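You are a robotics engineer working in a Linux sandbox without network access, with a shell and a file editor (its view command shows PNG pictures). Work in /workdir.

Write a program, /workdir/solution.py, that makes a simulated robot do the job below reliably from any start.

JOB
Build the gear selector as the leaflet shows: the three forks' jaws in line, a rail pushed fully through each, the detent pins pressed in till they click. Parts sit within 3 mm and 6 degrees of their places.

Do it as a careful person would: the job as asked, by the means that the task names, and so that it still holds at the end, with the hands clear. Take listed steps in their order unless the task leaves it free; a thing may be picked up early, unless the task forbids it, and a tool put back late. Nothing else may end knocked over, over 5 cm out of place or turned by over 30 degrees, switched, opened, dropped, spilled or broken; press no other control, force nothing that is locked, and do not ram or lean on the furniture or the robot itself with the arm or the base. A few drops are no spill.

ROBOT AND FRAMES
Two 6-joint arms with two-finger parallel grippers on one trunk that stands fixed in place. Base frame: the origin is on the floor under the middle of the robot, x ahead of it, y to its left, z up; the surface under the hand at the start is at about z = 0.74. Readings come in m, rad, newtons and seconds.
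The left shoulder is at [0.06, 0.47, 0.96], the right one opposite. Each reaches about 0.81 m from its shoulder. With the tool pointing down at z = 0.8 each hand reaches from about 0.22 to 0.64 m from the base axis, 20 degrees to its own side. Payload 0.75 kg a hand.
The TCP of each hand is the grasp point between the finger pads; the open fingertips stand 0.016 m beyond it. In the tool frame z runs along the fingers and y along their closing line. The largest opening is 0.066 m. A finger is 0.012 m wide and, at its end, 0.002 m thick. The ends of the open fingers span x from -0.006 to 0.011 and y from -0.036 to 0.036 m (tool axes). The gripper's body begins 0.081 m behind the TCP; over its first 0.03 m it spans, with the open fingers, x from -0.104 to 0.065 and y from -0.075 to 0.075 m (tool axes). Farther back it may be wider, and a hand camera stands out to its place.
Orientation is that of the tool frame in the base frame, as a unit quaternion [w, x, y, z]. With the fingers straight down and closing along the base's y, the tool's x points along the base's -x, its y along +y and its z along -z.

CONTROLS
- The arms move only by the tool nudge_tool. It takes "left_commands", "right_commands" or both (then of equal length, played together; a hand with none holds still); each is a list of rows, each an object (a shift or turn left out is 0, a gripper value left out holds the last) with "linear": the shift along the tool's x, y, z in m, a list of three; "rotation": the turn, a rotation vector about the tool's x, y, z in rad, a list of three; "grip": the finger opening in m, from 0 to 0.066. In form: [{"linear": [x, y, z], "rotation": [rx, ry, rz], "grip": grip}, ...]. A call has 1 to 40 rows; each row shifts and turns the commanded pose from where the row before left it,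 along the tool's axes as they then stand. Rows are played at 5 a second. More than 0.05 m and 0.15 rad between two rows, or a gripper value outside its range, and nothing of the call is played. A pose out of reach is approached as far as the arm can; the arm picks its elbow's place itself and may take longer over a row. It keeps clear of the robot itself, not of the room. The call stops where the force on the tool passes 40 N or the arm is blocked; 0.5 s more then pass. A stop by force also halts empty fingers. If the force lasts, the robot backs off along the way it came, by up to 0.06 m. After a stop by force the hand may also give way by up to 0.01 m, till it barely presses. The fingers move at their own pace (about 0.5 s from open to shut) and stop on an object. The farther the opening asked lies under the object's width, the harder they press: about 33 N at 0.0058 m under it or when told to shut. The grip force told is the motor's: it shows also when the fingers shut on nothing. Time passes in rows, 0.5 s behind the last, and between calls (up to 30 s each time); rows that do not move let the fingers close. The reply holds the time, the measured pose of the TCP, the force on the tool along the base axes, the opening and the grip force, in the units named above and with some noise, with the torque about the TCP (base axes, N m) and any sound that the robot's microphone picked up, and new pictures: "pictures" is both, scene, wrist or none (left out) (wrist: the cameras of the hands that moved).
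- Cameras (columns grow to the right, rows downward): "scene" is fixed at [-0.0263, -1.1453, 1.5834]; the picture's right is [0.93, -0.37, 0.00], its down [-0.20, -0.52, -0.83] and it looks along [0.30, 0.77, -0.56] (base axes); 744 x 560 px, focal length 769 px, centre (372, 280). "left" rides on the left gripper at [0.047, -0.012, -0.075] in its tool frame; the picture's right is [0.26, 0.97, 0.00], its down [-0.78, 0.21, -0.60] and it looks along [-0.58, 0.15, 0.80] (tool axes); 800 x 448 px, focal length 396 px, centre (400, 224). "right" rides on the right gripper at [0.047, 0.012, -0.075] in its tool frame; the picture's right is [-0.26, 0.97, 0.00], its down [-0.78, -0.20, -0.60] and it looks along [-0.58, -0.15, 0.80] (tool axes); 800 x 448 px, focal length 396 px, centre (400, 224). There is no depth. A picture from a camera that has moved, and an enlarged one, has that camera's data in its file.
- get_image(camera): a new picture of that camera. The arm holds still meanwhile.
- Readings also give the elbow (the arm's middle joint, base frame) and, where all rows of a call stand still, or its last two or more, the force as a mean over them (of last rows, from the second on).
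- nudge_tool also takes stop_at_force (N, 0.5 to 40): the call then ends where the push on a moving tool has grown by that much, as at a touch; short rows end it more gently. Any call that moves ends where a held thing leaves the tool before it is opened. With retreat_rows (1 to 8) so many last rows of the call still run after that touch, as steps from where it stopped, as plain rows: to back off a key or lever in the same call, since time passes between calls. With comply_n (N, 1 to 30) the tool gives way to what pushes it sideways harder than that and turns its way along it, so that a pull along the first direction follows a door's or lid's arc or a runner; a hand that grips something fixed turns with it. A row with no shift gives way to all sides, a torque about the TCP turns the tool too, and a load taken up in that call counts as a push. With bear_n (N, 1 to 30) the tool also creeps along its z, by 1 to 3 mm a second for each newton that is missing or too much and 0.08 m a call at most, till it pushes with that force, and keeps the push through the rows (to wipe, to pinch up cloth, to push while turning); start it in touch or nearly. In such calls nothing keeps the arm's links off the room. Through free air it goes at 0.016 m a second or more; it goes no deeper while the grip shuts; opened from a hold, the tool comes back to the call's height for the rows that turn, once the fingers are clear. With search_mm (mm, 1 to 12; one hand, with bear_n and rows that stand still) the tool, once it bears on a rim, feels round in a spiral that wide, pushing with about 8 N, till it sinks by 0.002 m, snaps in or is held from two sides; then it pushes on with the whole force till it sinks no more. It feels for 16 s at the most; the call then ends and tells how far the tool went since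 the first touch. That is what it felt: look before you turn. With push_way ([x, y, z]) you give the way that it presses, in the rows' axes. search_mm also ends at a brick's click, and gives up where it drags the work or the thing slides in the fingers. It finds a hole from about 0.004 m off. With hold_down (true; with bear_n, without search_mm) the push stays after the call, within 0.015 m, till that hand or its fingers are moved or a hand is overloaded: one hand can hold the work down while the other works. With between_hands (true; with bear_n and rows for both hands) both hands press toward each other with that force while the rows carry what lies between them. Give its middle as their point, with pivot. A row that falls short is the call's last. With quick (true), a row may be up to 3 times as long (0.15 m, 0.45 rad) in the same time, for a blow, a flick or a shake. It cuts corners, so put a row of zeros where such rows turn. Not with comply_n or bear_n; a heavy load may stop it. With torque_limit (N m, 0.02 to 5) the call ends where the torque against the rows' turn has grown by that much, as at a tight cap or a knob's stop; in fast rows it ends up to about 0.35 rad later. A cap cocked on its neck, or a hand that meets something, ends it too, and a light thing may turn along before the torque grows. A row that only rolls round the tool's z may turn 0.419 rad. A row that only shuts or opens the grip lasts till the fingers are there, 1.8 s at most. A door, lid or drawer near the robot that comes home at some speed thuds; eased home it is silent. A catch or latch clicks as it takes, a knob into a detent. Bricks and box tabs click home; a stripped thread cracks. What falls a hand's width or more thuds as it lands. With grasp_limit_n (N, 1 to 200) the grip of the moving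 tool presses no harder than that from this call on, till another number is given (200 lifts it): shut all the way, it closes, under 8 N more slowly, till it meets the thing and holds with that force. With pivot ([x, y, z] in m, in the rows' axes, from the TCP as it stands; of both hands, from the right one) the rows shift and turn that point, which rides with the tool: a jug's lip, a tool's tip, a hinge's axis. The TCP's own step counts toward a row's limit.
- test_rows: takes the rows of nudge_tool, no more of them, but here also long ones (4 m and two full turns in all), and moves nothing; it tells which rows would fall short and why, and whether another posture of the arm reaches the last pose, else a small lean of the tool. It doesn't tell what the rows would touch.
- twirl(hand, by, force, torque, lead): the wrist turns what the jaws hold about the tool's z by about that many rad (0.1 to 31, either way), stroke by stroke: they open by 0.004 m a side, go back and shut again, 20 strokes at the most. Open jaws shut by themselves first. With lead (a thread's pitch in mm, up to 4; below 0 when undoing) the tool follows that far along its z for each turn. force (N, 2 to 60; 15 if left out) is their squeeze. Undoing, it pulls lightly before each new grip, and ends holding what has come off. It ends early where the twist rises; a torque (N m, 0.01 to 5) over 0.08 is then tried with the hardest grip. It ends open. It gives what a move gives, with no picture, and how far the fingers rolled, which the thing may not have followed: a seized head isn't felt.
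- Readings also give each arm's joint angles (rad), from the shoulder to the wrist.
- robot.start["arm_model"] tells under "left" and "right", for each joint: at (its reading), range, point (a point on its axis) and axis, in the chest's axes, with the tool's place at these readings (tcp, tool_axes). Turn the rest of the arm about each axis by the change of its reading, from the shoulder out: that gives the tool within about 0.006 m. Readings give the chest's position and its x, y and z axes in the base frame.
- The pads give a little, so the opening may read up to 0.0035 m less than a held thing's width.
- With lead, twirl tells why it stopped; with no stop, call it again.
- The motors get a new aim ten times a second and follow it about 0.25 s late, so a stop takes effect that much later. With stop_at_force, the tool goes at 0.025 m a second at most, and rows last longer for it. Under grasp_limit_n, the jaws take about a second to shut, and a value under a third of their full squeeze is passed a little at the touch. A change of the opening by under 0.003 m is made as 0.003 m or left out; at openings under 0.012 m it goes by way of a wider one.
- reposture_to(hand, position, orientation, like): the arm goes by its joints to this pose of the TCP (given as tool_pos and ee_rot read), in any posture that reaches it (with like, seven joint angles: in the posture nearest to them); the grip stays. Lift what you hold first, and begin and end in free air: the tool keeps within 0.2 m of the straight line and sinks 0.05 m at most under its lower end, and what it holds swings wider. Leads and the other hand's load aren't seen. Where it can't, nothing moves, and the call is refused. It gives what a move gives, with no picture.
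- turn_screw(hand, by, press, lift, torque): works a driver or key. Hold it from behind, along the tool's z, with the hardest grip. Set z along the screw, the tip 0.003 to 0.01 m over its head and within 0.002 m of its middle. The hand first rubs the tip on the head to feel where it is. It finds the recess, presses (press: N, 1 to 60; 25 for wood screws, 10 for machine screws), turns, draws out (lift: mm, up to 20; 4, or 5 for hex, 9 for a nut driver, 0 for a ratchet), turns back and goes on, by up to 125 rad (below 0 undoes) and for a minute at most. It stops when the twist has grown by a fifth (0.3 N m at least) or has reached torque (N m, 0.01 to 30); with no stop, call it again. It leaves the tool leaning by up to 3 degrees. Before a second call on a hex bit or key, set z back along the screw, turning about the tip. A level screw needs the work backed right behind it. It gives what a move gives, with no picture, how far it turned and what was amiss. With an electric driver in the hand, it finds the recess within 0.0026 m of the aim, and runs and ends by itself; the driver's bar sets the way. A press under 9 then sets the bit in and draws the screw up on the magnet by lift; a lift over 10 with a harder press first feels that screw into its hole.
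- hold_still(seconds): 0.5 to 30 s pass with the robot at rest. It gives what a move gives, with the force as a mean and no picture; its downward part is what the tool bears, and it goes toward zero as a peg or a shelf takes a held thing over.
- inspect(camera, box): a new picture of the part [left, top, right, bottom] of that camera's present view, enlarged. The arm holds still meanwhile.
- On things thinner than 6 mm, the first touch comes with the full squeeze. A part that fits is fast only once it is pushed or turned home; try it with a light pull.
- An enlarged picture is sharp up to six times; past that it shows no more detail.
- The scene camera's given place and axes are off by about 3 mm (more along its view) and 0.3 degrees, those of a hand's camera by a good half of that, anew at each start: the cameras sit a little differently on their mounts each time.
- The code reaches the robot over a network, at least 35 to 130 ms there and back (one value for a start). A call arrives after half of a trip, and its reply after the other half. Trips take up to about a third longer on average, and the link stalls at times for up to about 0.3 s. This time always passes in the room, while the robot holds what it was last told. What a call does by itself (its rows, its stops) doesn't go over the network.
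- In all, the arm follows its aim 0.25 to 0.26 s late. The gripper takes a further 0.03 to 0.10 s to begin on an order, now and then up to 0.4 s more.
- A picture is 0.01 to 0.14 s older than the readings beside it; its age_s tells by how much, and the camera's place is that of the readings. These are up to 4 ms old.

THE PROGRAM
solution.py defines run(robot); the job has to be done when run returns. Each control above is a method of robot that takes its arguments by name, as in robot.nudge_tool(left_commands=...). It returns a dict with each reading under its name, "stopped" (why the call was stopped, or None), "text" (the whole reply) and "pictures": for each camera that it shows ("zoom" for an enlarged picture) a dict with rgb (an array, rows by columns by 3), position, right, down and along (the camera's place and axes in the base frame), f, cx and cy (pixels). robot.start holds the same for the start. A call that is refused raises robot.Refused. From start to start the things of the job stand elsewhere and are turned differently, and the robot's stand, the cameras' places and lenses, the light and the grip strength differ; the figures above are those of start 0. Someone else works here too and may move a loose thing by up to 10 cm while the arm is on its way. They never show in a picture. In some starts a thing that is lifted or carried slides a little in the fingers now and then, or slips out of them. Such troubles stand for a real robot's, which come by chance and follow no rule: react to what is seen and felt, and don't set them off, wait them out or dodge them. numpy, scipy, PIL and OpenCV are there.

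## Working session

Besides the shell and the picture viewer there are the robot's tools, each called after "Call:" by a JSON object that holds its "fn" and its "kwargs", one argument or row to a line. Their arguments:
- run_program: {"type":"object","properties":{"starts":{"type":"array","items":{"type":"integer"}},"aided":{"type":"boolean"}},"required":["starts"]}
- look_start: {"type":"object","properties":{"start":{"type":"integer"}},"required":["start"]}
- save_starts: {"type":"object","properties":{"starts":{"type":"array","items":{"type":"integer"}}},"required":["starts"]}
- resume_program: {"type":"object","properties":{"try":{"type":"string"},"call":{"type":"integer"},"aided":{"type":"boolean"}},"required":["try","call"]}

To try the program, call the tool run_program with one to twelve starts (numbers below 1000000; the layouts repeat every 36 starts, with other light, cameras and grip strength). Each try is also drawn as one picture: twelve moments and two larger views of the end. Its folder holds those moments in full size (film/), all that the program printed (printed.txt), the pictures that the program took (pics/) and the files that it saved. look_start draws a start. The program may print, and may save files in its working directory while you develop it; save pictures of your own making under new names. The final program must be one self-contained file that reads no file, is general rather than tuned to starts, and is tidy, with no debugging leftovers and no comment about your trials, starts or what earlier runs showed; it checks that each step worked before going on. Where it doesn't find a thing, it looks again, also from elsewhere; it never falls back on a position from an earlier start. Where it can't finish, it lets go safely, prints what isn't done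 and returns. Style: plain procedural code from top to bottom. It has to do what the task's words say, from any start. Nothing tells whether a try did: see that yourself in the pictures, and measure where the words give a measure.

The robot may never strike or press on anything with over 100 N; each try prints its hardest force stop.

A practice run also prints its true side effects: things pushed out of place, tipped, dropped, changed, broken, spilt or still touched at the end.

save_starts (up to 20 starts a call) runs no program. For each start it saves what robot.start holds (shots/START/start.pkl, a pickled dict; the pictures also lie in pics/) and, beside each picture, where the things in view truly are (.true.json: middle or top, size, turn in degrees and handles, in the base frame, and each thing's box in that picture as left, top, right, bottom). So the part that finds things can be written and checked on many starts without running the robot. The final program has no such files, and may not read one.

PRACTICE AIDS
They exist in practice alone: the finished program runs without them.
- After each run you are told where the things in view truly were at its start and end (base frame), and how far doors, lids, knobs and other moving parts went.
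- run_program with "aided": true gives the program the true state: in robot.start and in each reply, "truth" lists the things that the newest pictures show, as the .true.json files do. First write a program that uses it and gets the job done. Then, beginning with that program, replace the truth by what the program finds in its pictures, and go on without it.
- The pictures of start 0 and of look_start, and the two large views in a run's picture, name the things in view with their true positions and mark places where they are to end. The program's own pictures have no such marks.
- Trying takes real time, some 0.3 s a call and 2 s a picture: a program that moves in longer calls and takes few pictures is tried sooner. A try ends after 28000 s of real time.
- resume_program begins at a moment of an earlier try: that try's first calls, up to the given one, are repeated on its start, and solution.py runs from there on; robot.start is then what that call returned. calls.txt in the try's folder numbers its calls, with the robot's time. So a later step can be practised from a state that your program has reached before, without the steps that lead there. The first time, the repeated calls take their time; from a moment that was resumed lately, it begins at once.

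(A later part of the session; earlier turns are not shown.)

```bash
cd /workdir; cat src/50_paths.py src/60_find.py
```

```text
# ------------------------------------------------------------------------------------------------- paths

ROOM = np.concatenate([box(-500, 1500, -1500, 1500, 600, BENCH_HEIGHT), box(-500, 175, -700, 700, 600, 835),
                       box(900, 1100, -1500, 1500, 600, 2000)])
LEAFLET_GUESS = box(560, 900, -550, 550, BENCH_HEIGHT, BENCH_HEIGHT + 280)


def balls(boxes, margin):
    """Balls (x, y, z, radius) that fill boxes and reach a margin beyond them."""
    out = []
    for b in boxes:
        least = b[4].min()
        ranges = [np.linspace(least - half, half - least, int(np.ceil(half / least - 0.2))) for half in b[4]]
        out += [np.r_[b[3] + np.array(spot) @ b[:3], 1.15 * least + margin] for spot in product(*ranges)]
    return np.array(out)


HAND_BALLS = balls(HAND_BOXES, 5)
FOREARM_BALLS = balls(LINK_BOXES[2], 12)


def finger_balls(opening):
    """Points on the fingers' skin, each with the margin that it is to keep."""
    out = []
    for z in (16, 12, 8, 3, -3, -10, -18, -27, -36, -46, -58, -70):
        x0, x1, inner, outer = finger_section(z)
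        out += [(x, side * (opening / 2 + y), z, 1.0 + (16 - z) / 25)
                for x in np.linspace(x0, x1, 3 if z > -15 else 5) for y in (inner, outer) for side in (-1, 1)]
    return np.array(out)


def obstacles(hand, *ignored):
    """The boxes that a hand has to keep out of, the bench aside."""
    other = arm_boxes(OTHER[hand])
    other[:, 4] += 20
    own_base = carry_boxes(S.base @ pose(SHOULDER[hand]), LINK_BOXES[0])
    parts = [carry_boxes(part.T, MODELS[part.kind].boxes) for part in S.parts
             if not any(part is p for p in ignored + (S.arm[hand].held,))]
    return np.concatenate([FIXTURES.boxes, carry_boxes(S.base, ROOM[1:]), leaflet_boxes(), other, own_base] + parts)


def room_for(frames, spheres, boxes, most=30.0):
    """How far balls given in each of these frames keep from the boxes; counted up to the most only."""
    points = carry(frames, spheres[:, :3])
    reach = spheres[:, 3].max() + most
    low, high = points.min(1) - reach, points.max(1) + reach
    extent = (abs(boxes[:, :3]) * boxes[:, 4, :, None]).sum(1)
    near = ((boxes[:, 3] + extent > low[:, None]) & (boxes[:, 3] - extent < high[:, None])).all(2)
    return np.array([min(most, (box_distance(p, boxes[n]) - spheres[:, 3]).min()) if n.any() else most
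                     for p, n in zip(points, near)])


def clearance(hand, Q, opening, boxes, load=None):
    """The least spare room of the arm, and of the balls of its load, over some postures; below 0 is unsafe."""
    Q = np.atleast_2d(Q)
    if not in_range(hand, Q).all():
        return -100.0
    _, upper, fore, _, tool = (S.base @ T for T in links(hand, Q))
    front = HAND_BALLS[HAND_BALLS[:, 2] > -130]
    checks = [(tool, HAND_BALLS, boxes), (tool, finger_balls(opening), boxes), (fore, FOREARM_BALLS, boxes)]
    if load is not None:
        checks += [(tool, load, boxes), (inv(upper) @ tool, load, LINK_BOXES[1]), (inv(fore) @ tool, load, LINK_BOXES[2])]
    least = 30.0
    for frames, spheres, others in checks:
        least = min(least, room_for(frames, spheres, others).min())
        if least < 0:
            return least
    for link, own in ((upper, LINK_BOXES[1]), (fore, LINK_BOXES[2])):
        if room_for(inv(link) @ tool, front, own).min() < 0:
            return -1.0
    return least


def load_balls(kind, grasp):
    """The balls, in the tool frame, of a part that the tool holds at this pose in the part's frame."""
    return balls(carry_boxes(inv(grasp), MODELS[kind].boxes), 0)


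def lowest(hand, Q, load):
    """The height over the bench of the lowest point of the hand and its load."""
    spheres = np.concatenate([HAND_BALLS, [(3, 0, 16, 7)]] + ([] if load is None else [load]))
    return (carry(tool_pose(hand, np.atleast_2d(Q)), spheres[:, :3])[..., 2] - spheres[:, 3]).min(1)


def headroom():
    """How high the hands keep on their way: over any fork while one isn't known."""
    return 135.0 if missing("cranked fork", "straight fork") else 55.0


def find_route(hand, goal, opening):
    """Postures from the present one to the goal between which straight joint moves are free."""
    start, held = posture(hand), S.arm[hand].held
    boxes, load = obstacles(hand), None if held is None else load_balls(held.kind, held.grasp)
    ends = [(tool_pose(hand, q)[:3, 3], clearance(hand, q, opening, boxes, load), lowest(hand, q, load)) for q in (start, goal)]
    nodes, random = [start, goal], np.random.default_rng(0)
    for q, rise in product((start, goal, (start + goal) / 2), (50, 110, 190)):
        nodes += [posture_for(hand, shift(z=rise) @ tool_pose(hand, q)), posture_for(hand, tool_pose(hand, q) @ shift(z=-rise)),
                  q - np.array([0, rise / 450, 0, 0, 0, 0])]
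    nodes.append(READY * (JOINT_SIGN[hand][0], 1, 1, 1, 1, 1))
    verdicts = {}

    def free(i, j):
        if (i, j) not in verdicts:
            Q = joint_steps(hand, [nodes[i], nodes[j]], 14.0)
            places = tool_pose(hand, Q)[:, :3, 3]
            wanted, height = np.full(len(Q), 18.0), np.full(len(Q), headroom())
            for place, room, low in ends:
                wanted = np.minimum(wanted, room - 2 + 0.2 * np.maximum(norm(places - place, axis=1) - 10, 0))
                height = np.minimum(height, low - 3 + 0.3 * norm(places - place, axis=1))
            order = np.argsort(abs(np.arange(len(Q)) - len(Q) / 2))
            verdicts[i, j] = ((lowest(hand, Q, load) >= height).all()
                              and all(clearance(hand, Q[k], opening, boxes, load) >= wanted[k] for k in order))
        return verdicts[i, j]

    for _ in range(4):
        nodes = nodes[:2] + [q for q in nodes[2:] if clearance(hand, q, opening, boxes, load) > 12]
        verdicts.clear()
        queue, reached = [(0.0, 0.0, [0])], set()
        while queue:
            _, cost, route = heapq.heappop(queue)
            if route[-1] in reached or (len(route) > 1 and not free(route[-2], route[-1])):
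                continue
            if route[-1] == 1:
                return [nodes[k] for k in route]
            reached.add(route[-1])
            for k in set(range(len(nodes))) - reached:
                further = cost + joint_distance(nodes[route[-1]], nodes[k]) + 0.1
                heapq.heappush(queue, (further + joint_distance(nodes[k], goal), further, route + [k]))
        nodes += [start + random.random() * (goal - start) + random.normal((0, -0.3, 0, 0, 0, 0), 0.35) for _ in range(20)]
    raise Trouble(f"no free way for the {hand} arm")


READY = np.array([0.2, -0.4, 1.9, 0, 1.3, 0])


def joint_distance(a, b):
    return norm((a - b) * (1.5, 1.5, 1.2, 0.6, 0.6, 0.4), axis=-1)


def travel(hand, goal, grip=None):
    """Goes to a true posture through free air."""
    arm = S.arm[hand]
    if not arm.synced:
        reposture(hand, arm.reading)
    route = find_route(hand, goal, max(arm.opening, grip or 0))
    arm.trim = NOTHING
    follow(hand, joint_steps(hand, route), grip)
    if abs(posture(hand) - goal).max() > 0.06:
        reposture(hand, goal - S.errors[JOINT_ERRORS[hand]])


def park(hand):
    goal = S.arm[hand].parked + S.errors[JOINT_ERRORS[hand]]
    if joint_distance(posture(hand), goal) > 0.3:
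        travel(hand, goal)


def blocked_for(hand, points):
    """Which points, given in the frame of a hand's camera, are out of its picture or behind its open fingers."""
    picture = S.robot.start["pictures"][hand]
    grid = np.stack(np.meshgrid(np.arange(-1, 1.01, 0.04), np.arange(-0.6, 0.61, 0.04), [1.0], indexing="ij"), -1)[:, :, 0]
    fingers = finger_boxes(FULLY_OPEN)
    fingers[:, 4] += 4
    blocked = hidden(carry(S.mount[hand], 200 * grid.reshape(-1, 3)), S.mount[hand][:3, 3], fingers).reshape(grid.shape[:2])
    blocked |= (abs(grid[..., :2]) * picture["f"] > np.array([picture["cx"], picture["cy"]]) - 25).any(-1)
    cells = np.clip((points[..., :2] / np.maximum(points[..., 2:], 1) - grid[0, 0, :2]) / 0.04 + 0.5, 0, np.array(blocked.shape) - 1).astype(int)
    return blocked[cells[..., 0], cells[..., 1]]


def find_viewpoint(hand, points, distance, wish, shun, keep_off, but):
    """A posture in which the hand's camera sees the points, from near the wished side and across the shunned line."""
    slants, bearings = np.array([(0, 0)] + list(product(np.arange(18, 73, 18) * DEG, np.arange(16) * 22.5 * DEG))).T
    rays = pose(points.mean(0)) @ turn(2, bearings) @ turn(1, np.pi + slants) @ shift(z=-distance)
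    screens = np.concatenate([arm_boxes(OTHER[hand]), all_screens(but)])
    unseen = np.array([hidden(points + 3 * unit(eye - points), eye, screens) for eye in rays[:, :3, 3]])
    aims = np.concatenate([turn(2, np.arange(18) * 20 * DEG) @ turn(0, tilt * DEG) for tilt in (-9, -19)])
    cameras = rays[:, None] @ aims
    unseen = (unseen[:, None] | blocked_for(hand, carry(inv(cameras), points))).mean(-1)
    Q = posture_for(hand, cameras @ inv(S.mount[hand]))
    costs = (3 * norm(rays[:, :3, 2] + unit(wish), axis=1) * norm(wish) + 4 * (rays[:, :3, 2] @ shun) ** 2)[:, None] + 8 * unseen
    costs += joint_distance(Q, READY * (0, 1, 1, 1, 1, 1) + Q * (1, 0, 0, 0, 0, 0)) + 0.3 * joint_distance(Q, posture(hand))
    useful = in_range(hand, Q) & (unseen < 0.75)
    boxes = np.concatenate([obstacles(hand), *keep_off])
    for q in Q[useful][np.argsort(costs[useful])]:
        if lowest(hand, q, None) > headroom() and clearance(hand, q, FULLY_OPEN, boxes) > 20:
            return q
    return None


def look_at(hand, points, distance, wish=NOTHING, shun=NOTHING, keep_off=(), but=None):
    """Brings the empty hand's camera to bear on some points, and tells whether it could."""
    for farther in (1, 1.35):
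        goal = find_viewpoint(hand, np.atleast_2d(points).astype(float), farther * distance, np.asarray(wish, float), shun, keep_off, but)
        if goal is not None:
            travel(hand, goal, FULLY_OPEN)
            return True
    return False


# ------------------------------------------------------------------------------------- finding the parts

WANTED = {"cranked fork": 2, "straight fork": 1, "rail": 3, "pin": 3}
BENCH_AREA = np.array([(205, -660), (790, 660)])
GOOD_FIT = 0.35
THINNING = {"cranked fork": 3, "straight fork": 3, "rail": 3, "pin": 1}
APART = {"cranked fork": 15 * DEG, "straight fork": 15 * DEG, "rail": 3 * DEG, "pin": 40 * DEG}


def on_bench(points):
    flat = carry(inv(S.base), points)[..., :2]
    return ((flat > BENCH_AREA[0]) & (flat < BENCH_AREA[1])).all(-1)


def rays_down_to(view, pixels, height):
    """Where the rays through pixels come down to a height; far away for those that never do."""
    rays = pixel_rays(view, pixels)
    return view.T[:3, 3] + rays * ((height - view.T[2, 3]) / np.minimum(rays[..., 2], -0.05))[..., None]


def colour_maps(view):
    """Which pixels show the bench and what is on it, and which of those are yellow or black."""
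    if view.maps is None:
        grid = np.stack(np.meshgrid(*(np.arange(3, size, 6) for size in view.size)), -1)
        ground = rays_down_to(view, grid, 0).reshape(-1, 3)

        def covered(boxes):
            cells = hidden(ground + Z, view.T[:3, 3], boxes).reshape(grid.shape[:2]).astype(np.uint8)
            return cv2.resize(cv2.dilate(cells, np.ones((3, 3))), tuple(view.size), interpolation=cv2.INTER_NEAREST) > 0

        free, plate = ~covered(view.arms), covered(FIXTURES.boxes[:1])
        rgb = cv2.GaussianBlur(view.rgb, (0, 0), 1.0) / S.white.get(view.camera, np.ones(3)) + 3
        red, green, blue = rgb.transpose(2, 0, 1)
        bench = free & (green > 1.1 * red) & (green > 0.95 * blue)
        level = np.median(rgb[bench].mean(1)) if bench.any() else 100
        yellow = (np.minimum(red, green) - blue > 0.16 * (red + blue)) & (red > 0.97 * green) & (red > 0.45 * level)
        black = (rgb.mean(2) < 0.75 * level) & (green < 1.14 * red + 2) & ~yellow
        black = cv2.morphologyEx(black.astype(np.uint8), cv2.MORPH_CLOSE, np.ones((4, 4))) > 0
        view.maps = Record(free=free, yellow=yellow & free, black=black & free, plate=plate)
    return view.maps


def balance_white(views):
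    """Takes each camera's colour cast from the grey metal of the housing."""
    spots = np.array([(x, y, z) for x in range(-50, 51, 5) for y, z in ((-95, 54.8), (88, 60.1), (-80, FLOOR), (0, FLOOR), (45, FLOOR))])
    colours = {}
    for view in views:
        pixels, depths = project(view, spots)
        seen = in_picture(view, pixels, depths) & ~hidden(spots, view.T[:3, 3], view.arms)
        colours.setdefault(view.camera, []).extend(view.rgb[tuple(pixels[seen, ::-1].astype(int).T)] + 1.0)
    S.white = {camera: 3 * np.median(found / np.sum(found, 1, keepdims=True), 0) for camera, found in colours.items() if len(found) > 20}


def find_spots(views, colour, size):
    """Places in space at which the views agree on a patch of this colour and about this size, best first."""
    lines, screens = [], all_screens()
    for view in views:
        maps = colour_maps(view)
        mask = getattr(maps, colour) & ~(maps.plate & (colour == "black"))
        _, _, stats, middles = cv2.connectedComponentsWithStats(cv2.morphologyEx(mask.astype(np.uint8), cv2.MORPH_OPEN, np.ones((2, 2))))
        for area, middle in zip(stats[1:, 4], middles[1:] + 0.5):
            line = rays_down_to(view, middle, np.arange(3.0, 130.0, 2.0))
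            share = area / (size * view.f / project(view, line)[1]) ** 2
            line = line[on_bench(line) & (share > 0.15) & (share < 3.5)]
            line = line[~hidden(line, view.T[:3, 3], screens)]
            if len(line):
                lines.append(line)
    if not lines:
        return []
    points = np.concatenate(lines)
    votes = -0.004 * abs(points[:, 2] - 9)
    for view in views:
        maps = colour_maps(view)
        pixels, depths = project(view, points)
        seen = in_picture(view, pixels, depths)
        seen[seen] = ~hidden(points[seen], view.T[:3, 3], screens)
        at = tuple(pixels[seen, ::-1].astype(int).T)
        inside = cv2.distanceTransform(getattr(maps, colour).astype(np.uint8), cv2.DIST_L2, 3)[at] * depths[seen] / view.f
        votes[seen] += maps.free[at] * np.where(inside > 0, 0.5 + np.minimum(1.2 * inside / size, 0.5), -0.7)
    ends = np.cumsum([len(line) for line in lines])
    best = [end - len(line) + votes[end - len(line):end].argmax() for line, end in zip(lines, ends)]
    spots = []
    for k in sorted(best, key=lambda k: -votes[k]):
        if (votes[k] > 0.5 and all(norm(points[k] - spot) > 10 for spot in spots) and box_distance(points[k], screens) > 2.5
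                and box_distance(points[k], leaflet_boxes()) > 15):
            spots.append(points[k])
    return spots


def leaflet_boxes():
    return carry_boxes(S.base, LEAFLET_GUESS) if S.leaflet is None else carry_boxes(S.leaflet, LEAFLET.boxes)


def all_screens(but=None):
    leaflet = [] if S.leaflet is None else [leaflet_boxes()]
    return np.concatenate([FIXTURES.screens, part_screens(but)] + leaflet)


def guesses_for_forks(first, second):
    for kind, crank in (("cranked fork", 38), ("straight fork", 0)):
        for a, b in ((first, second), (second, first))[:1 + bool(crank)]:
            upright = along_z((a + b) / 2, b - a, np.cross(b - a, Z)) @ turn(1, -90 * DEG)
            for roll in np.arange(0, 360, 10) * DEG:
                yield kind, upright @ turn(0, roll) @ shift(-crank, 0, -101)


def guesses_for_pin(spot):
    ways = [(np.cos(a), np.sin(a), rise) for a in np.arange(0, 360, 15) * DEG for rise in (0, -0.3)] + [Z, -Z]
    return [("pin", along_z(spot, way, np.cross(Z, way) + 1e-6 * Y) @ shift(z=-10)) for way in ways]


def guesses_for_rail(spot):
    for a, height in product(np.arange(0, 360, 1.5) * DEG, (6, 20)):
        way = np.array([np.cos(a), np.sin(a), (height - spot[2]) / 210])
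        yield "rail", along_z(spot, way, np.cross(Z, way)) @ shift(z=-KNOB_LENGTH / 2)


def gap_under(kind, T, but=None):
    """How far a part at T is from touching anything; below 0 if it would be inside something."""
    others = [carry_boxes(part.T, MODELS[part.kind].screens) for part in S.parts if part is not but]
    return box_distance(carry(T, MODELS[kind].edges[::3, 0]), np.concatenate([FIXTURES.boxes, carry_boxes(S.base, ROOM[:1])] + others)).min()


def fit_part(kind, T, views, belief, but=None, reaches=(4, 2.5, 1.5, 1.0, 0.8)):
    if MODELS[kind].round:
        belief = belief + np.diag([0, 0, 0, 0, 0, 1e8])
    return fit(MODELS[kind], T, views, belief, all_screens(but), reaches, slack=0.35)


NUDGES = np.array(list(product(np.arange(-4, 5, 2), np.arange(-4, 5, 2), (-2.5, 0, 2.5))))


def rough_fit(kind, T, views):
    """How well a guess agrees with the views after the best small shift, and the guess so shifted."""
    sparse = Record(edges=MODELS[kind].edges[::THINNING[kind]])
    score, total = 0, 20 / THINNING[kind]
    for view in views:
        shown = shown_edges(sparse, T, view)
        moved = project(view, T[:3, 3] + NUDGES)[0] - project(view, T[:3, 3])[0]
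        score = score + agreement(view, shown.pixels + moved[:, None], shown.normals) @ shown.weight
        total += shown.weight.sum()
    return score.max() / total, kind, pose(NUDGES[score.argmax()]) @ T


def best_guess(guesses, spot, views):
    """Fits the few guesses that agree best with the sharpest views of a spot, and gives the best fit."""
    def sharpness(view):
        pixel, depth = project(view, spot)
        seen = in_picture(view, pixel, depth) and not hidden(spot[None], view.T[:3, 3], np.concatenate([view.arms, screens]))[0]
        return view.f / depth if seen else 0

    screens = all_screens()
    sharp = [view for view in sorted(views, key=sharpness, reverse=True)[:6] if sharpness(view) > 0]
    scored = [rough_fit(kind, T, sharp[:4]) for kind, T in guesses if sharp and carry(T, MODELS[kind].edges[::20, 0])[:, 2].min() > -9]
    fits, tried = [], []
    for score, kind, T in sorted(scored, key=lambda entry: -entry[0]):
        if len(tried) == 5 or score < 0.1 or any(kind == other and norm(to_twist(inv(U) @ T)[3:]) < APART[kind] for other, U in tried):
            continue
        tried.append((kind, T))
        result = fit_part(kind, T, sharp, believe(3, 3, 3, 8, 8, 8), reaches=(3.5, 2.5, 1.5, 1.0, 0.8))
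        LOGGER(kind, spot, score, result, gap_under(kind, result.T))
        if result.count > 25 and abs(gap_under(kind, result.T)) < 3.5:
            fits.append(Record(kind=kind, T=result.T, quality=result.quality, done=False))
    return max(fits, key=lambda part: part.quality, default=None)


def middle_of(part):
    return carry(part.T, MODELS[part.kind].middle)


LOGGER = lambda *a: None


def missing(*kinds):
    return sum(WANTED[kind] - sum(part.kind == kind for part in S.parts) for kind in kinds or WANTED)


def detect_parts(views):
    """Adds the parts that the views show and that aren't known yet."""
    def unexplained(spot):
        return all(box_distance(spot, carry_boxes(part.T, MODELS[part.kind].boxes)) > 4 for part in S.parts)

    def take(candidates):
        for part, spot in sorted((c for c in candidates if c[0] is not None), key=lambda c: -c[0].quality):
            if part.quality > GOOD_FIT and missing(part.kind) and unexplained(spot) and unexplained(middle_of(part)):
                S.parts.append(part)

    if missing("cranked fork", "straight fork", "pin"):
        yellow = [spot for spot in find_spots(views, "yellow", 16) if unexplained(spot)][:16]
        if missing("cranked fork", "straight fork"):
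            take([(best_guess(guesses_for_forks(a, b), (a + b) / 2, views), a) for k, a in enumerate(yellow)
                  for b in yellow[:k] if abs(norm(a - b) - 67) < 6])
        if missing("pin"):
            take([(best_guess(guesses_for_pin(spot), spot, views), spot) for spot in yellow if unexplained(spot) and spot[2] < 80])
    if missing("rail"):
        black = [spot for spot in find_spots(views, "black", 21) if unexplained(spot) and spot[2] < 80][:10]
        take([(best_guess(guesses_for_rail(spot), spot, views), spot) for spot in black])


def find_leaflet(views):
    """The pose of the standing leaflet, or None."""
    shifts = np.array([(x, y, 0) for x in np.arange(480, 790, 4.0) for y in np.arange(-450, 451, 4.0)]) @ S.base[:3, :3].T
    best = (0, None)
    for yaw in np.arange(-24, 25, 2) * DEG:
        T, score = S.base @ shift(z=BENCH_HEIGHT) @ turn(2, yaw), 0
        for view, edge in product(views[:1], LEAFLET.edges[::6]):
            points = carry(T, edge[0]) + shifts
            pixels = project(view, points)[0]
            normals = unit(project(view, points + T[:3, :3] @ edge[1])[0] - pixels)[:, ::-1] * (1, -1)
            score = score + agreement(view, pixels, normals)
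        if score.max() > best[0]:
            best = (score.max(), pose(shifts[score.argmax()]) @ T)
    result = fit(LEAFLET, best[1], views, believe(20, 20, 0.3, 0.05, 0.05, 5), FIXTURES.screens, (10, 7, 5, 3))
    return result.T if result.quality > GOOD_FIT else None


def times_seen(points, views):
    """In how many views each point shows sharply enough for a part to be found there."""
    counts = np.zeros(len(points))
    for view in views:
        pixels, depths = project(view, points)
        counts += (in_picture(view, pixels, depths) & (view.f / np.maximum(depths, 1) > 0.75)
                   & ~hidden(points, view.T[:3, 3], np.concatenate([view.arms, all_screens()])))
    return counts


def scene_tiles():
    """Enlarged scene pictures that together show the bench."""
    view = picture_from("scene")
    corners = project(view, carry(S.base, np.array([(x, y, BENCH_HEIGHT + z) for x in (230, 720) for y in (-500, 500) for z in (0, 110)])))[0]
    low, high = np.maximum(corners.min(0), 0), np.minimum(corners.max(0), view.size)
    return [enlarge(view, [*(low + (high - low) * start), *(low + (high - low) * (np.array(start) + 0.55))])
            for start in product((0, 0.45), repeat=2)]


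def look_where_unseen(views, tried):
    """A hand's view of the stretch of bench that the views have shown least, if any is left."""
    points = carry(S.base, np.array([(x, y, BENCH_HEIGHT + 10) for x in range(240, 721, 30) for y in range(-540, 541, 30)], float))
    if S.leaflet is not None:
        points = points[box_distance(points, carry_boxes(S.leaflet, LEAFLET.boxes)) > 10]
    lack = np.maximum(3 - times_seen(points, views), 0) ** 2
    while True:
        worth = np.exp(-(norm(points[:, None] - points, axis=2) / 110) ** 2) @ lack
        for target in tried:
            worth *= 1 - np.exp(-(norm(points - target, axis=1) / 70) ** 2)
        if worth.max() < 3:
            return []
        target = points[worth.argmax()]
        tried.append(target)
        hand = nearer_hand(target)
        park(OTHER[hand])
        if look_at(hand, target, 340, Z + 0.4 * np.array([np.cos(2.4 * len(tried)), np.sin(2.4 * len(tried)), 0])):
            return [picture_from(hand)]


def nearer_hand(point):
    return min(HANDS, key=lambda hand: norm(carry(S.base, SHOULDER[hand]) - point))
```

```bash
cd /workdir; cat src/70_plan.py src/80_steps.py src/90_run.py
```

```text
# ---------------------------------------------------------------------------------------------- planning
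# A grasp is the tool's pose in a part's frame. A station is a pose at which a part is taken or let go,
# with the way along which it arrives there and the length of that straight run.

HOVER, LIFT = 60.0, 40.0


def make_grasps(kind):
    """The ways to hold a part. Short is how far before its home a part so held has to be let go."""
    grasps = []

    def add(contact, approach, closing, pad, width, cost, short=0.0):
        for side in (1, -1):
            T = along_z(contact, approach, side * closing) @ shift(-3, 0, -pad)
            hand = np.concatenate([HAND_BOXES, finger_boxes(width + 3.5)])
            if box_distance(carry(inv(T), MODELS[kind].edges[:, 0]), hand).min() > 0:
                grasps.append(Record(T=T, width=width, cost=cost, short=short))

    def add_round(z, tilt, depth, width, cost, short):
        across, along = np.cos(tilt * DEG), np.sin(tilt * DEG)
        pad = 16 - (4 if abs(tilt) > 50 else max(3.0, (depth - 6.5 * abs(along)) / across))
        add(z * Z, (across, 0, along), Y, pad, width, cost, short)

    if kind == "pin":
        for tilt in (-60, -45, -30, -15, 0, 15, 25, 35, 45, 60, 75, 90):
            add_round(HEAD_LENGTH / 2, tilt, 7.2, 18, 0, 5.0)
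    elif kind == "rail":
        for tilt in (-30, -15, 0, 15, 30, 45):
            add_round(10, tilt, 7.0, 18, 3.0, 0.0)
            for z, cost in ((48, 0.8), (70, 0), (95, 0.8), (125, 2.0), (160, 3.0)):
                add_round(z, tilt, 5.5, 12, cost, z - 3.0)
    else:
        stem = shift(0.5, 0, 32) @ turn(1, 30 * DEG) if kind == "cranked fork" else shift(z=32)
        for tilt in np.arange(-120, 121, 15) * DEG:
            add(carry(stem, 19 * Z), (-np.sin(tilt), 0, -np.cos(tilt)), Y, 7, 10, 0)
        for tilt, x in product(np.arange(-45, 46, 15) * DEG, (4.5,) if kind == "cranked fork" else (33.5,)):
            add((x, 0, 102), (0, np.sin(tilt), -np.cos(tilt)), X, 7, 10.6, 0.5)
            add((x, 0, 102), (np.sin(tilt), 0, -np.cos(tilt)), Y, 7, 12, 0.5 + x / 15)
        for tilt, side in product(np.arange(45, 136, 15) * DEG, (1, -1)):
            approach = np.array([0, side * np.sin(tilt), -np.cos(tilt)])
            add(carry(stem, 13 * Z), stem[:3, :3] @ approach, stem[:3, 0], 10, 22, 1.5)
            add(19 * Z, approach, X, 10, 32, 1.5)
    return grasps


GRASPS = {kind: make_grasps(kind) for kind in MODELS}


def like_poses(kind, T):
    """The poses in which a part looks the same as at T."""
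    if MODELS[kind].round:
        return along_z(T[:3, 3], T[:3, 2], np.cross(Z, T[:3, 2]) + 1e-6 * Y) @ turn(2, np.arange(24) * 15 * DEG)
    return T @ turn(2, np.array([0, np.pi] if kind == "straight fork" else [0]))


def resting(kind, T):
    return Record(kind=kind, T=T, way=-Z, run=LIFT, home=False)


def strain(hand, paths):
    """A cost for each path of tool poses; it grows near the joints' limits and is infinite beyond them."""
    readings = posture_for(hand, paths) - S.errors[JOINT_ERRORS[hand]]
    spare = np.minimum(readings - JOINT_LOW, JOINT_HIGH - readings).min(-2)
    possible = (spare.min(-1) > 0.04) & (abs(np.diff(readings, axis=-2)).max((-1, -2)) < 0.6) & (paths[..., 0, 2, 2] < -0.12)
    return np.where(possible, 8 * (np.maximum(0.45 - spare, 0) ** 2).sum(-1) + 1 + paths[..., 0, 2, 2], np.inf)


def crowding(hand, path, opening, boxes, load=None):
    """A cost for the tightness of a path of tool poses; infinite if it would touch something."""
    Q = posture_for(hand, path)
    if clearance(hand, Q[:1], opening, boxes) < 0 or clearance(hand, Q, opening, carry_boxes(S.base, ROOM[:1])) < -1:
        return np.inf
    room = clearance(hand, Q, opening, boxes, load)
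    return np.inf if room < 0 else 6 * np.exp(-room / 2.5)


def backing(tools, distance=HOVER):
    """For each tool pose, the path straight back from it."""
    return tools[..., None, :, :] @ np.array([shift(z=-d) for d in distance * np.array([0, 0.15, 0.35, 0.65, 1])])


def best_hold(hand, grasp, station, part, spares):
    """The best way for a hand with this grasp to serve a station, or None. Spares are openings beyond the width."""
    short = grasp.short if station.home else 0
    if station.home and short > 100:
        return None
    poses = pose(-short * station.way) @ like_poses(station.kind, station.T)
    tools = poses @ grasp.T
    steps = np.linspace(0, station.run - short, 4 + int(station.run / 40))
    loaded, empty = np.array([pose(-s * station.way) for s in steps]) @ tools[:, None], backing(tools)
    costs = (strain(hand, loaded) + strain(hand, empty)) / 2
    best = None
    for k in np.argsort(costs):
        if costs[k] >= (np.inf if best is None else best.cost - 0.3):
            break
        boxes, load = obstacles(hand, part), load_balls(station.kind, grasp.T)
        around = np.concatenate([boxes, carry_boxes(poses[k], MODELS[station.kind].boxes)])
        cost = costs[k] + crowding(hand, loaded[k], grasp.width, boxes)
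        if cost < np.inf and load_is_free(loaded[k], load, boxes, part):
            tightness, spare = min((crowding(hand, empty[k], grasp.width + spare, around), spare) for spare in spares)
            if cost + tightness < (np.inf if best is None else best.cost):
                best = Record(hand=hand, grasp=grasp, T=poses[k], opening=grasp.width + spare, cost=cost + tightness)
    return best


def load_is_free(path, load, boxes, part):
    """Whether a load ends this path in the open, and meets no loose part after its first stretch."""
    loose = [carry_boxes(p.T, MODELS[p.kind].boxes) for p in S.parts if p is not part and not p.done]
    return room_for(path[-1:], load, boxes).min() > 2 and (not loose or room_for(path[1:], load, np.concatenate(loose)).min() > -2)


TAKING, LEAVING = (18, 9), (10, 6)


def holds_at(station, part, spares, only=None):
    """For each hand and grasp that can serve a station, its best hold."""
    keys = only if only is not None else product(HANDS, range(len(GRASPS[station.kind])))
    found = {(hand, k): best_hold(hand, GRASPS[station.kind][k], station, part, spares) for hand, k in keys}
    return {key: hold for key, hold in found.items() if hold is not None}


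def join(takes, leaves, station, part):
    """The cheapest move of a part to a station that uses one grasp from start to end, or None."""
    moves = [Record(part=part, take=takes[key], leave=leaves[key], station=station,
                    cost=takes[key].cost + leaves[key].cost + takes[key].grasp.cost) for key in takes if key in leaves]
    return min(moves, key=lambda move: move.cost, default=None)


def bench_stations(part, count):
    """Free places on the bench for a part, the roomiest first."""
    kind = part.kind
    if MODELS[kind].round:
        attitudes = [along_z(9 * Z, (1, 0, -0.0145 * (kind == "rail")), Y)]
    else:
        attitudes = [np.eye(4)]
        if part.T[2, 2] < 0.9 and S.arm["left"].held is S.arm["right"].held is None:
            attitudes.append(shift(z=-carry(part.T, MODELS[kind].edges[:, 0])[:, 2].min()) @ part.T)
    boxes = np.concatenate([obstacles("left", part), obstacles("right", part)])
    scored, random = [], np.random.default_rng(len(S.fixes))
    for _ in range(3000):
        T = attitudes[random.integers(len(attitudes))]
        spot = carry(S.base, np.array([random.uniform(270, 600), random.uniform(-430, 430), BENCH_HEIGHT])) * (1, 1, 0)
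        T = pose(spot) @ turn(2, random.uniform(0, 2 * np.pi)) @ pose(-carry(T, MODELS[kind].middle) * (1, 1, 0)) @ T
        room = box_distance(carry(T, MODELS[kind].boxes[:, 3]), boxes).min()
        room = min(room, box_distance(carry(T, MODELS[kind].edges[::40, 0]), boxes).min())
        if room > 22 and on_bench(carry(T, MODELS[kind].edges[::40, 0]) - 35 * S.base[:3, 0]).all():
            scored.append((norm(spot) / 12 - min(room, 55), T))
    return [resting(kind, T) for _, T in sorted(scored, key=lambda entry: entry[0])[:count]]


def plan_relay(part, takes, leaves, wanted=3):
    """A move to a place on the bench from which the part can be taken with one of the grasps that suit its home."""
    def handiest(holds):
        return [key for hand in HANDS for key in sorted((key for key in holds if key[0] == hand),
                                                        key=lambda key: holds[key].cost + holds[key].grasp.cost)[:6]]

    moves = []
    for station in bench_stations(part, 250):
        first = join(takes, holds_at(station, part, LEAVING[:1], handiest(takes)), station, part)
        second = first and join(holds_at(station, part, TAKING[:1], handiest(leaves)), leaves, station, part)
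        if second:
            first.cost += second.cost
            moves.append(first)
        if len(moves) >= wanted:
            break
    return min(moves, key=lambda move: move.cost, default=None)


def plan_move(place):
    """The next move that brings a loose part towards a place: straight there, or by way of the bench."""
    parts = [part for part in S.parts if part.kind == place.kind and not part.done]
    takes = [holds_at(resting(part.kind, part.T), part, TAKING) for part in parts]
    leaves = holds_at(place, None, LEAVING)
    moves = [join(holds, leaves, place, part) for part, holds in zip(parts, takes)]
    if not any(moves) and leaves:
        moves = [plan_relay(part, holds, leaves) for part, holds in zip(parts, takes) if holds]
    if not any(moves):
        raise Trouble(f"no way to bring a {place.kind} to its place {[len(t) for t in takes]} {len(leaves)}")
    return min(filter(None, moves), key=lambda move: move.cost)


def make_places():
    """The parts' homes in the leaflet's order."""
    forks = [Record(kind=kind, T=shift(lane, row, FLOOR) @ turn(2, yaw), way=-Z, run=32.0) for kind, lane, row, yaw
             in zip(("cranked fork", "straight fork", "cranked fork"), LANES, POCKET_ROWS, (0, 0, np.pi))]
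    rails = [Record(kind="rail", T=along_z((lane, WALL_FACE - KNOB_LENGTH, BORE_HEIGHT), Y, -X), way=Y, run=225.0) for lane in LANES[::-1]]
    pins = [Record(kind="pin", T=along_z((lane, PIN_ROW, BRIDGE_TOP + HEAD_LENGTH), -Z, Y), way=-Z, run=38.0) for lane in LANES[::-1]]
    for place in forks + rails + pins:
        place.home, place.part = True, None
    return forks + rails + pins


# ------------------------------------------------------------------------------------------------- steps

KEY_POINT = {"cranked fork": NOTHING, "straight fork": NOTHING, "rail": RAIL_LENGTH * Z, "pin": PIN_LENGTH * Z}
LOG = lambda *a: None


def spread_over(part):
    edges = MODELS[part.kind].edges
    return carry(part.T, edges[np.linspace(0, len(edges) - 1, 14).astype(int), 0])


def offset(A, B):
    """How far apart two poses are, in mm and in degrees."""
    twist = to_twist(inv(A) @ B)
    return norm(twist[:3]), norm(twist[3:]) / DEG


def forget(part):
    S.parts = [p for p in S.parts if p is not part]
    S.last_seen = middle_of(part)


def confirm(part, views):
    """Fits a known part anew in fresh views; forgets it if the newest of them doesn't show it there."""
    starts = [part.T] + [part.T @ shift(z=20) @ turn(1, np.pi)] * (part.kind == "pin")
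    result = max((fit_part(part.kind, T, views, believe(3, 3, 3, 4, 4, 4), part) for T in starts), key=lambda r: r.quality)
    newest = fit_part(part.kind, result.T, views[-1:], believe(0.5, 0.5, 0.5, 0.5, 0.5, 0.5), part, (1.0, 0.8))
    LOG("confirm", part.kind, "q %.2f n %d newest %.2f n %d" % (result.quality, result.count, newest.quality, newest.count), to_twist(inv(part.T) @ result.T) * (1, 1, 1, 57, 57, 57))
    if result.quality < LEAST_FIT or (newest.count > 12 and newest.quality < LEAST_FIT):
        forget(part)
        raise Trouble(f"the {part.kind} isn't where it was")
    part.T = result.T


LEAST_FIT = 0.25


def approach(part, hold):
    """Looks at a part from near by, then brings the open fingers round it."""
    hand, grasp = hold.hand, hold.grasp.T
    park(OTHER[hand])
    part.T = hold.T
    views = look_at(hand, spread_over(part), 170 + np.ptp(spread_over(part), axis=0).max() / 2, shun=(hold.T @ grasp)[:3, 2])
    if views:
        confirm(part, views)
    for _ in range(2):
        distance, angle = offset(hold.T @ grasp, part.T @ grasp)
        if distance > 4 or angle > 8:
            raise Trouble(f"the {part.kind} lies otherwise than planned")
        if len(views) < 2:
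            travel(hand, posture_for(hand, part.T @ grasp @ shift(z=-HOVER)), hold.opening)
            views += [picture_from(hand)] * (2 - len(views))
            confirm(part, views)
    end = part.T @ grasp
    go_straight(hand, end @ shift(z=-36))
    if creep(hand, end, end[:3, 2], 4.0, 8, 4.0) > 2.5:
        raise Trouble(f"something is in the way to the {part.kind}")


def grip(part, hold):
    width = set_grip(hold.hand, 0)
    LOG("grip", part.kind, width, hold.grasp.width, to_twist(inv(part.T @ hold.grasp.T) @ tool_pose(hold.hand)) * (1, 1, 1, 57, 57, 57))
    if not -4.5 < width - hold.grasp.width < 1.5:
        raise Trouble(f"the fingers didn't close well on the {part.kind}")
    part.grasp, part.width = hold.grasp.T, width
    S.arm[hold.hand].held = part


def check_hold(hand):
    part = S.arm[hand].held
    if S.arm[hand].opening < 2:
        raise Trouble(f"the {part.kind} has slipped out of the fingers")


def measure_held(hand, keep_off):
    """Finds how the held part sits in the fingers, with as many views as that takes."""
    part = S.arm[hand].held
    kind, expected = part.kind, part.T
    into_tool = adjoint(inv(part.grasp))
    belief = into_tool.T @ believe(4, 0.8, 4, 1.5, 8, 1.5) @ into_tool
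    key = np.c_[np.eye(3), np.cross(KEY_POINT[kind], np.eye(3))]
    views = [picture_from(hand), scene_closeup(middle_of(part), 70 + norm(MODELS[kind].middle) / 2)]
    result = fit_part(kind, expected, views, belief, part)
    for looks in range(4):
        doubts, ways = np.linalg.eigh(key @ inv(belief + result.information) @ key.T)
        LOG("held", kind, "q %.2f n %d doubt %.2f" % (result.quality, result.count, np.sqrt(doubts[-1])), to_twist(inv(tool_pose(hand)) @ result.T @ part.grasp) * (1, 1, 1, 57, 57, 57))
        if looks == 3 or (looks and result.quality > GOOD_FIT and doubts[-1] < 0.3 ** 2):
            break
        views += look_at(OTHER[hand], spread_over(part), 170 + np.ptp(spread_over(part), axis=0).max() / 2,
                         shun=expected[:3, :3] @ ways[:, -1], keep_off=keep_off)
        result = fit_part(kind, expected, views, belief, part)
        if result.quality < GOOD_FIT:
            slid = [tool_pose(hand) @ shift(3 + x, 0, 9 + z) @ turn(1, a * DEG) @ shift(-3, 0, -9) @ inv(part.grasp)
                    for x, z, a in product((-8, 0, 8), (-8, 0, 8), range(-40, 41, 4))]
            best = sorted((rough_fit(kind, T, views[1:]) for T in slid), key=lambda entry: -entry[0])[:4]
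            result = max([result] + [fit_part(kind, T, views, belief, part) for _, _, T in best], key=lambda r: r.quality)
    if result.quality < LEAST_FIT:
        raise Trouble(f"can't see how the {kind} sits in the fingers")
    part.T, part.grasp = result.T, inv(result.T) @ tool_pose(hand)


def let_go(hand, opening):
    relax(hand)
    set_grip(hand, opening)
    S.arm[hand].held = None
    go_straight(hand, tool_pose(hand) @ shift(z=-HOVER))


def look_over(part, hand):
    """Finds where a part that was just let go has come to rest."""
    views = [scene_closeup(middle_of(part), 70 + norm(MODELS[part.kind].middle) / 2), picture_from(hand)]
    views += look_at(OTHER[hand], spread_over(part), 170 + np.ptp(spread_over(part), axis=0).max() / 2, shun=views[1].T[:3, 2])
    confirm(part, views)


ENTRY = {"cranked fork": 8.0, "straight fork": 8.0, "rail": RAIL_LENGTH - KNOB_LENGTH, "pin": PIN_LENGTH - HEAD_LENGTH}


def set_down(move):
    """Carries the held part to its station, feeds it in and lets it go."""
    part, hold, station = move.part, move.leave, move.station
    hand, way = hold.hand, station.way
    short = hold.grasp.short if station.home else 0
    outside = pose((short - station.run) * way) @ hold.T
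    travel(hand, posture_for(hand, outside @ part.grasp))
    check_hold(hand)
    keep_off = [arm_boxes(hand, q) for q in posture_for(hand, backing(hold.T @ part.grasp))[::2]]
    measure_held(hand, keep_off)
    end = hold.T @ part.grasp
    go_straight(hand, outside @ part.grasp)
    entry = ENTRY[part.kind] - short if station.home else 0
    creep(hand, pose(-(entry + 4) * way) @ end, way, 3.0, 0, 5.0)
    left = creep(hand, end, way, 6.0 if part.kind == "rail" else 2.0, entry + 3, 12.0 if part.kind == "rail" else 5.0, 0 if short else 3)
    LOG("left", left)
    if left > 3:
        raise Trouble(f"the {part.kind} doesn't go in")
    let_go(hand, hold.opening)
    look_over(part, hand)
    LOG("rests", to_twist(inv(hold.T) @ part.T) * (1, 1, 1, 57, 57, 57))


def make_move(move):
    part, hand = move.part, move.take.hand
    approach(part, move.take)
    grip(part, move.take)
    go_straight(hand, shift(z=LIFT) @ tool_pose(hand), 4.0)
    check_hold(hand)
    set_down(move)


def push_rail(part, place):
    """Takes a rail that is partly in by its knob and pushes it on till the knob meets the wall."""
    knob = [(hand, k) for hand in HANDS for k, grasp in enumerate(GRASPS["rail"]) if grasp.short == 0]
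    hold = min(holds_at(place, part, LEAVING, knob).values(), key=lambda hold: hold.cost)
    hand, end = hold.hand, hold.T @ hold.grasp.T
    part.T = along_z(part.T[:3, 3], part.T[:3, 2], hold.T[:3, 1])
    approach(part, Record(hand=hand, grasp=hold.grasp, T=part.T, opening=hold.grasp.width + TAKING[0]))
    grip(part, hold)
    out = (end[:3, 3] - tool_pose(hand)[:3, 3]) @ Y
    go_straight(hand, shift(y=-out) @ end, 2.0)
    left = creep(hand, end, Y, 5.0, np.inf, 16.0, 3)
    LOG("left", left)
    let_go(hand, hold.opening)
    part.T = hold.T
    look_over(part, hand)
    LOG("rests", to_twist(inv(hold.T) @ part.T) * (1, 1, 1, 57, 57, 57))


def press_pin(part, place):
    """Presses a pin that stands in its hole with the shut fingertips till it clicks."""
    leans = [(0, 0)] + list(product((10 * DEG, 20 * DEG), np.arange(8) * 45 * DEG))
    tools = np.array([pose(place.T[:3, 3]) @ turn(2, bearing) @ turn(1, np.pi + lean) @ turn(2, roll) @ shift(-3, 0, -16)
                      for (lean, bearing), roll in product(leans, np.arange(12) * 30 * DEG)])
    paths = np.array([shift(z=rise) for rise in (0, 10, 25, 45)]) @ tools[:, None]
    options = sorted((cost + 20 * (1 + path[0, 2, 2]), hand, k) for hand in HANDS
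                     for k, (cost, path) in enumerate(zip(strain(hand, paths), paths)) if cost < np.inf)
    for hand in HANDS:
        park(hand)
    _, hand, k = min((cost + crowding(hand, paths[k], 0, obstacles(hand, part)), hand, k) for cost, hand, k in options[:30])
    travel(hand, posture_for(hand, paths[k, -1]), 0)
    picture_from(hand)
    left = creep(hand, tools[k], -Z, 3.0, 10, 6.0, 2)
    LOG("touch", left)
    reply = note(S.robot.nudge_tool(**{hand + "_commands": [{}] * 15}, bear_n=28, push_way=list(-tools[k, 2, :3])))
    LOG(reply["text"], (tool_pose(hand) - tools[k])[:3, 3])
    S.arm[hand].synced = False
    note(S.robot.nudge_tool(**{hand + "_commands": [{"linear": list(0.012 * tools[k, 2, :3])}] * 6}))
    part.T = place.T
    look_over(part, hand)
    LOG("rests", to_twist(inv(place.T) @ part.T) * (1, 1, 1, 57, 57, 57))


# --------------------------------------------------------------------------------------------------- job

def begin(robot):
    S.__dict__.clear()
    S.robot, S.base, S.errors, S.parts, S.leaflet, S.mount, S.white = robot, None, np.zeros(36), [], None, {}, {}
    S.arm = {hand: Record(held=None) for hand in HANDS}
    note(robot.start)
    for hand in HANDS:
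        S.mount[hand] = inv(links(hand, S.arm[hand].reading)[-1]) @ told_pose(robot.start["pictures"][hand])


def choose_parking(hand):
    """The folded posture that hides least of the bench from the scene camera."""
    eye = 1000 * np.array(S.robot.start["pictures"]["scene"]["position"])
    spots = np.array([(x, y, BENCH_HEIGHT) for x in range(260, 700, 50) for y in range(-400, 401, 50)], float)
    outward = np.sign(SHOULDER[hand][1])

    def hides(q):
        frames = links(hand, q)
        boxes = [carry_boxes(T, b) for T, b in zip(frames[1:3] + frames[4:], LINK_BOXES[1:] + (HAND_BOXES,))]
        return hidden(spots, eye, np.concatenate(boxes)).mean() + 0.02 * abs(q[0] - outward * 0.5)

    return min((np.array([outward * waist, -1.0, 2.35, 0, 1.2, 0]) for waist in (-1.2, -0.8, 0.1, 0.5, 0.9, 1.3)), key=hides)


def get_bearings():
    """Folds the arms away, finds the housing, and calibrates both arms on it."""
    for hand in HANDS:
        S.arm[hand].parked = choose_parking(hand)
        reposture(hand, S.arm[hand].parked)
    S.scene = find_housing(S.robot.get_image(camera="scene")["pictures"]["scene"])
    S.leaflet = find_leaflet([S.scene])
    views = [S.scene]
    for hand in HANDS:
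        side = np.array([1, np.sign(SHOULDER[hand][1]), 1])
        for target, wish, distance in (((0, 30, 30), (-0.5, 0.5, 1), 400), ((0, 0, 30), (-0.9, 0.1, 1), 330), ((0, 40, 30), (0.1, 1, 1), 300),
                                       ((30, 200, 0), (-0.3, 0.1, 1), 330), ((0, 0, 30), (-0.1, 0, 1), 280), ((0, 0, 30), (-0.8, 0.9, 1), 280)):
            if look_at(hand, side * target, distance, 2 * unit(side * wish)):
                views.append(picture_from(hand))
        park(hand)
    S.fixes = []
    for view in views:
        view.T = predict_camera(view)[0]
        localise(view, keep=True)
    calibrate()
    balance_white(views)
    return views


def survey(views):
    """Looks over the bench, more and more closely, till all the parts are known."""
    views, tried = views + scene_tiles(), []
    detect_parts(views)
    while missing() and len(tried) < 16:
        more = look_where_unseen(views, tried) + look_where_unseen(views, tried)
        if not more:
            break
        views += more
        detect_parts(views)
    for hand in HANDS:
        park(hand)
```

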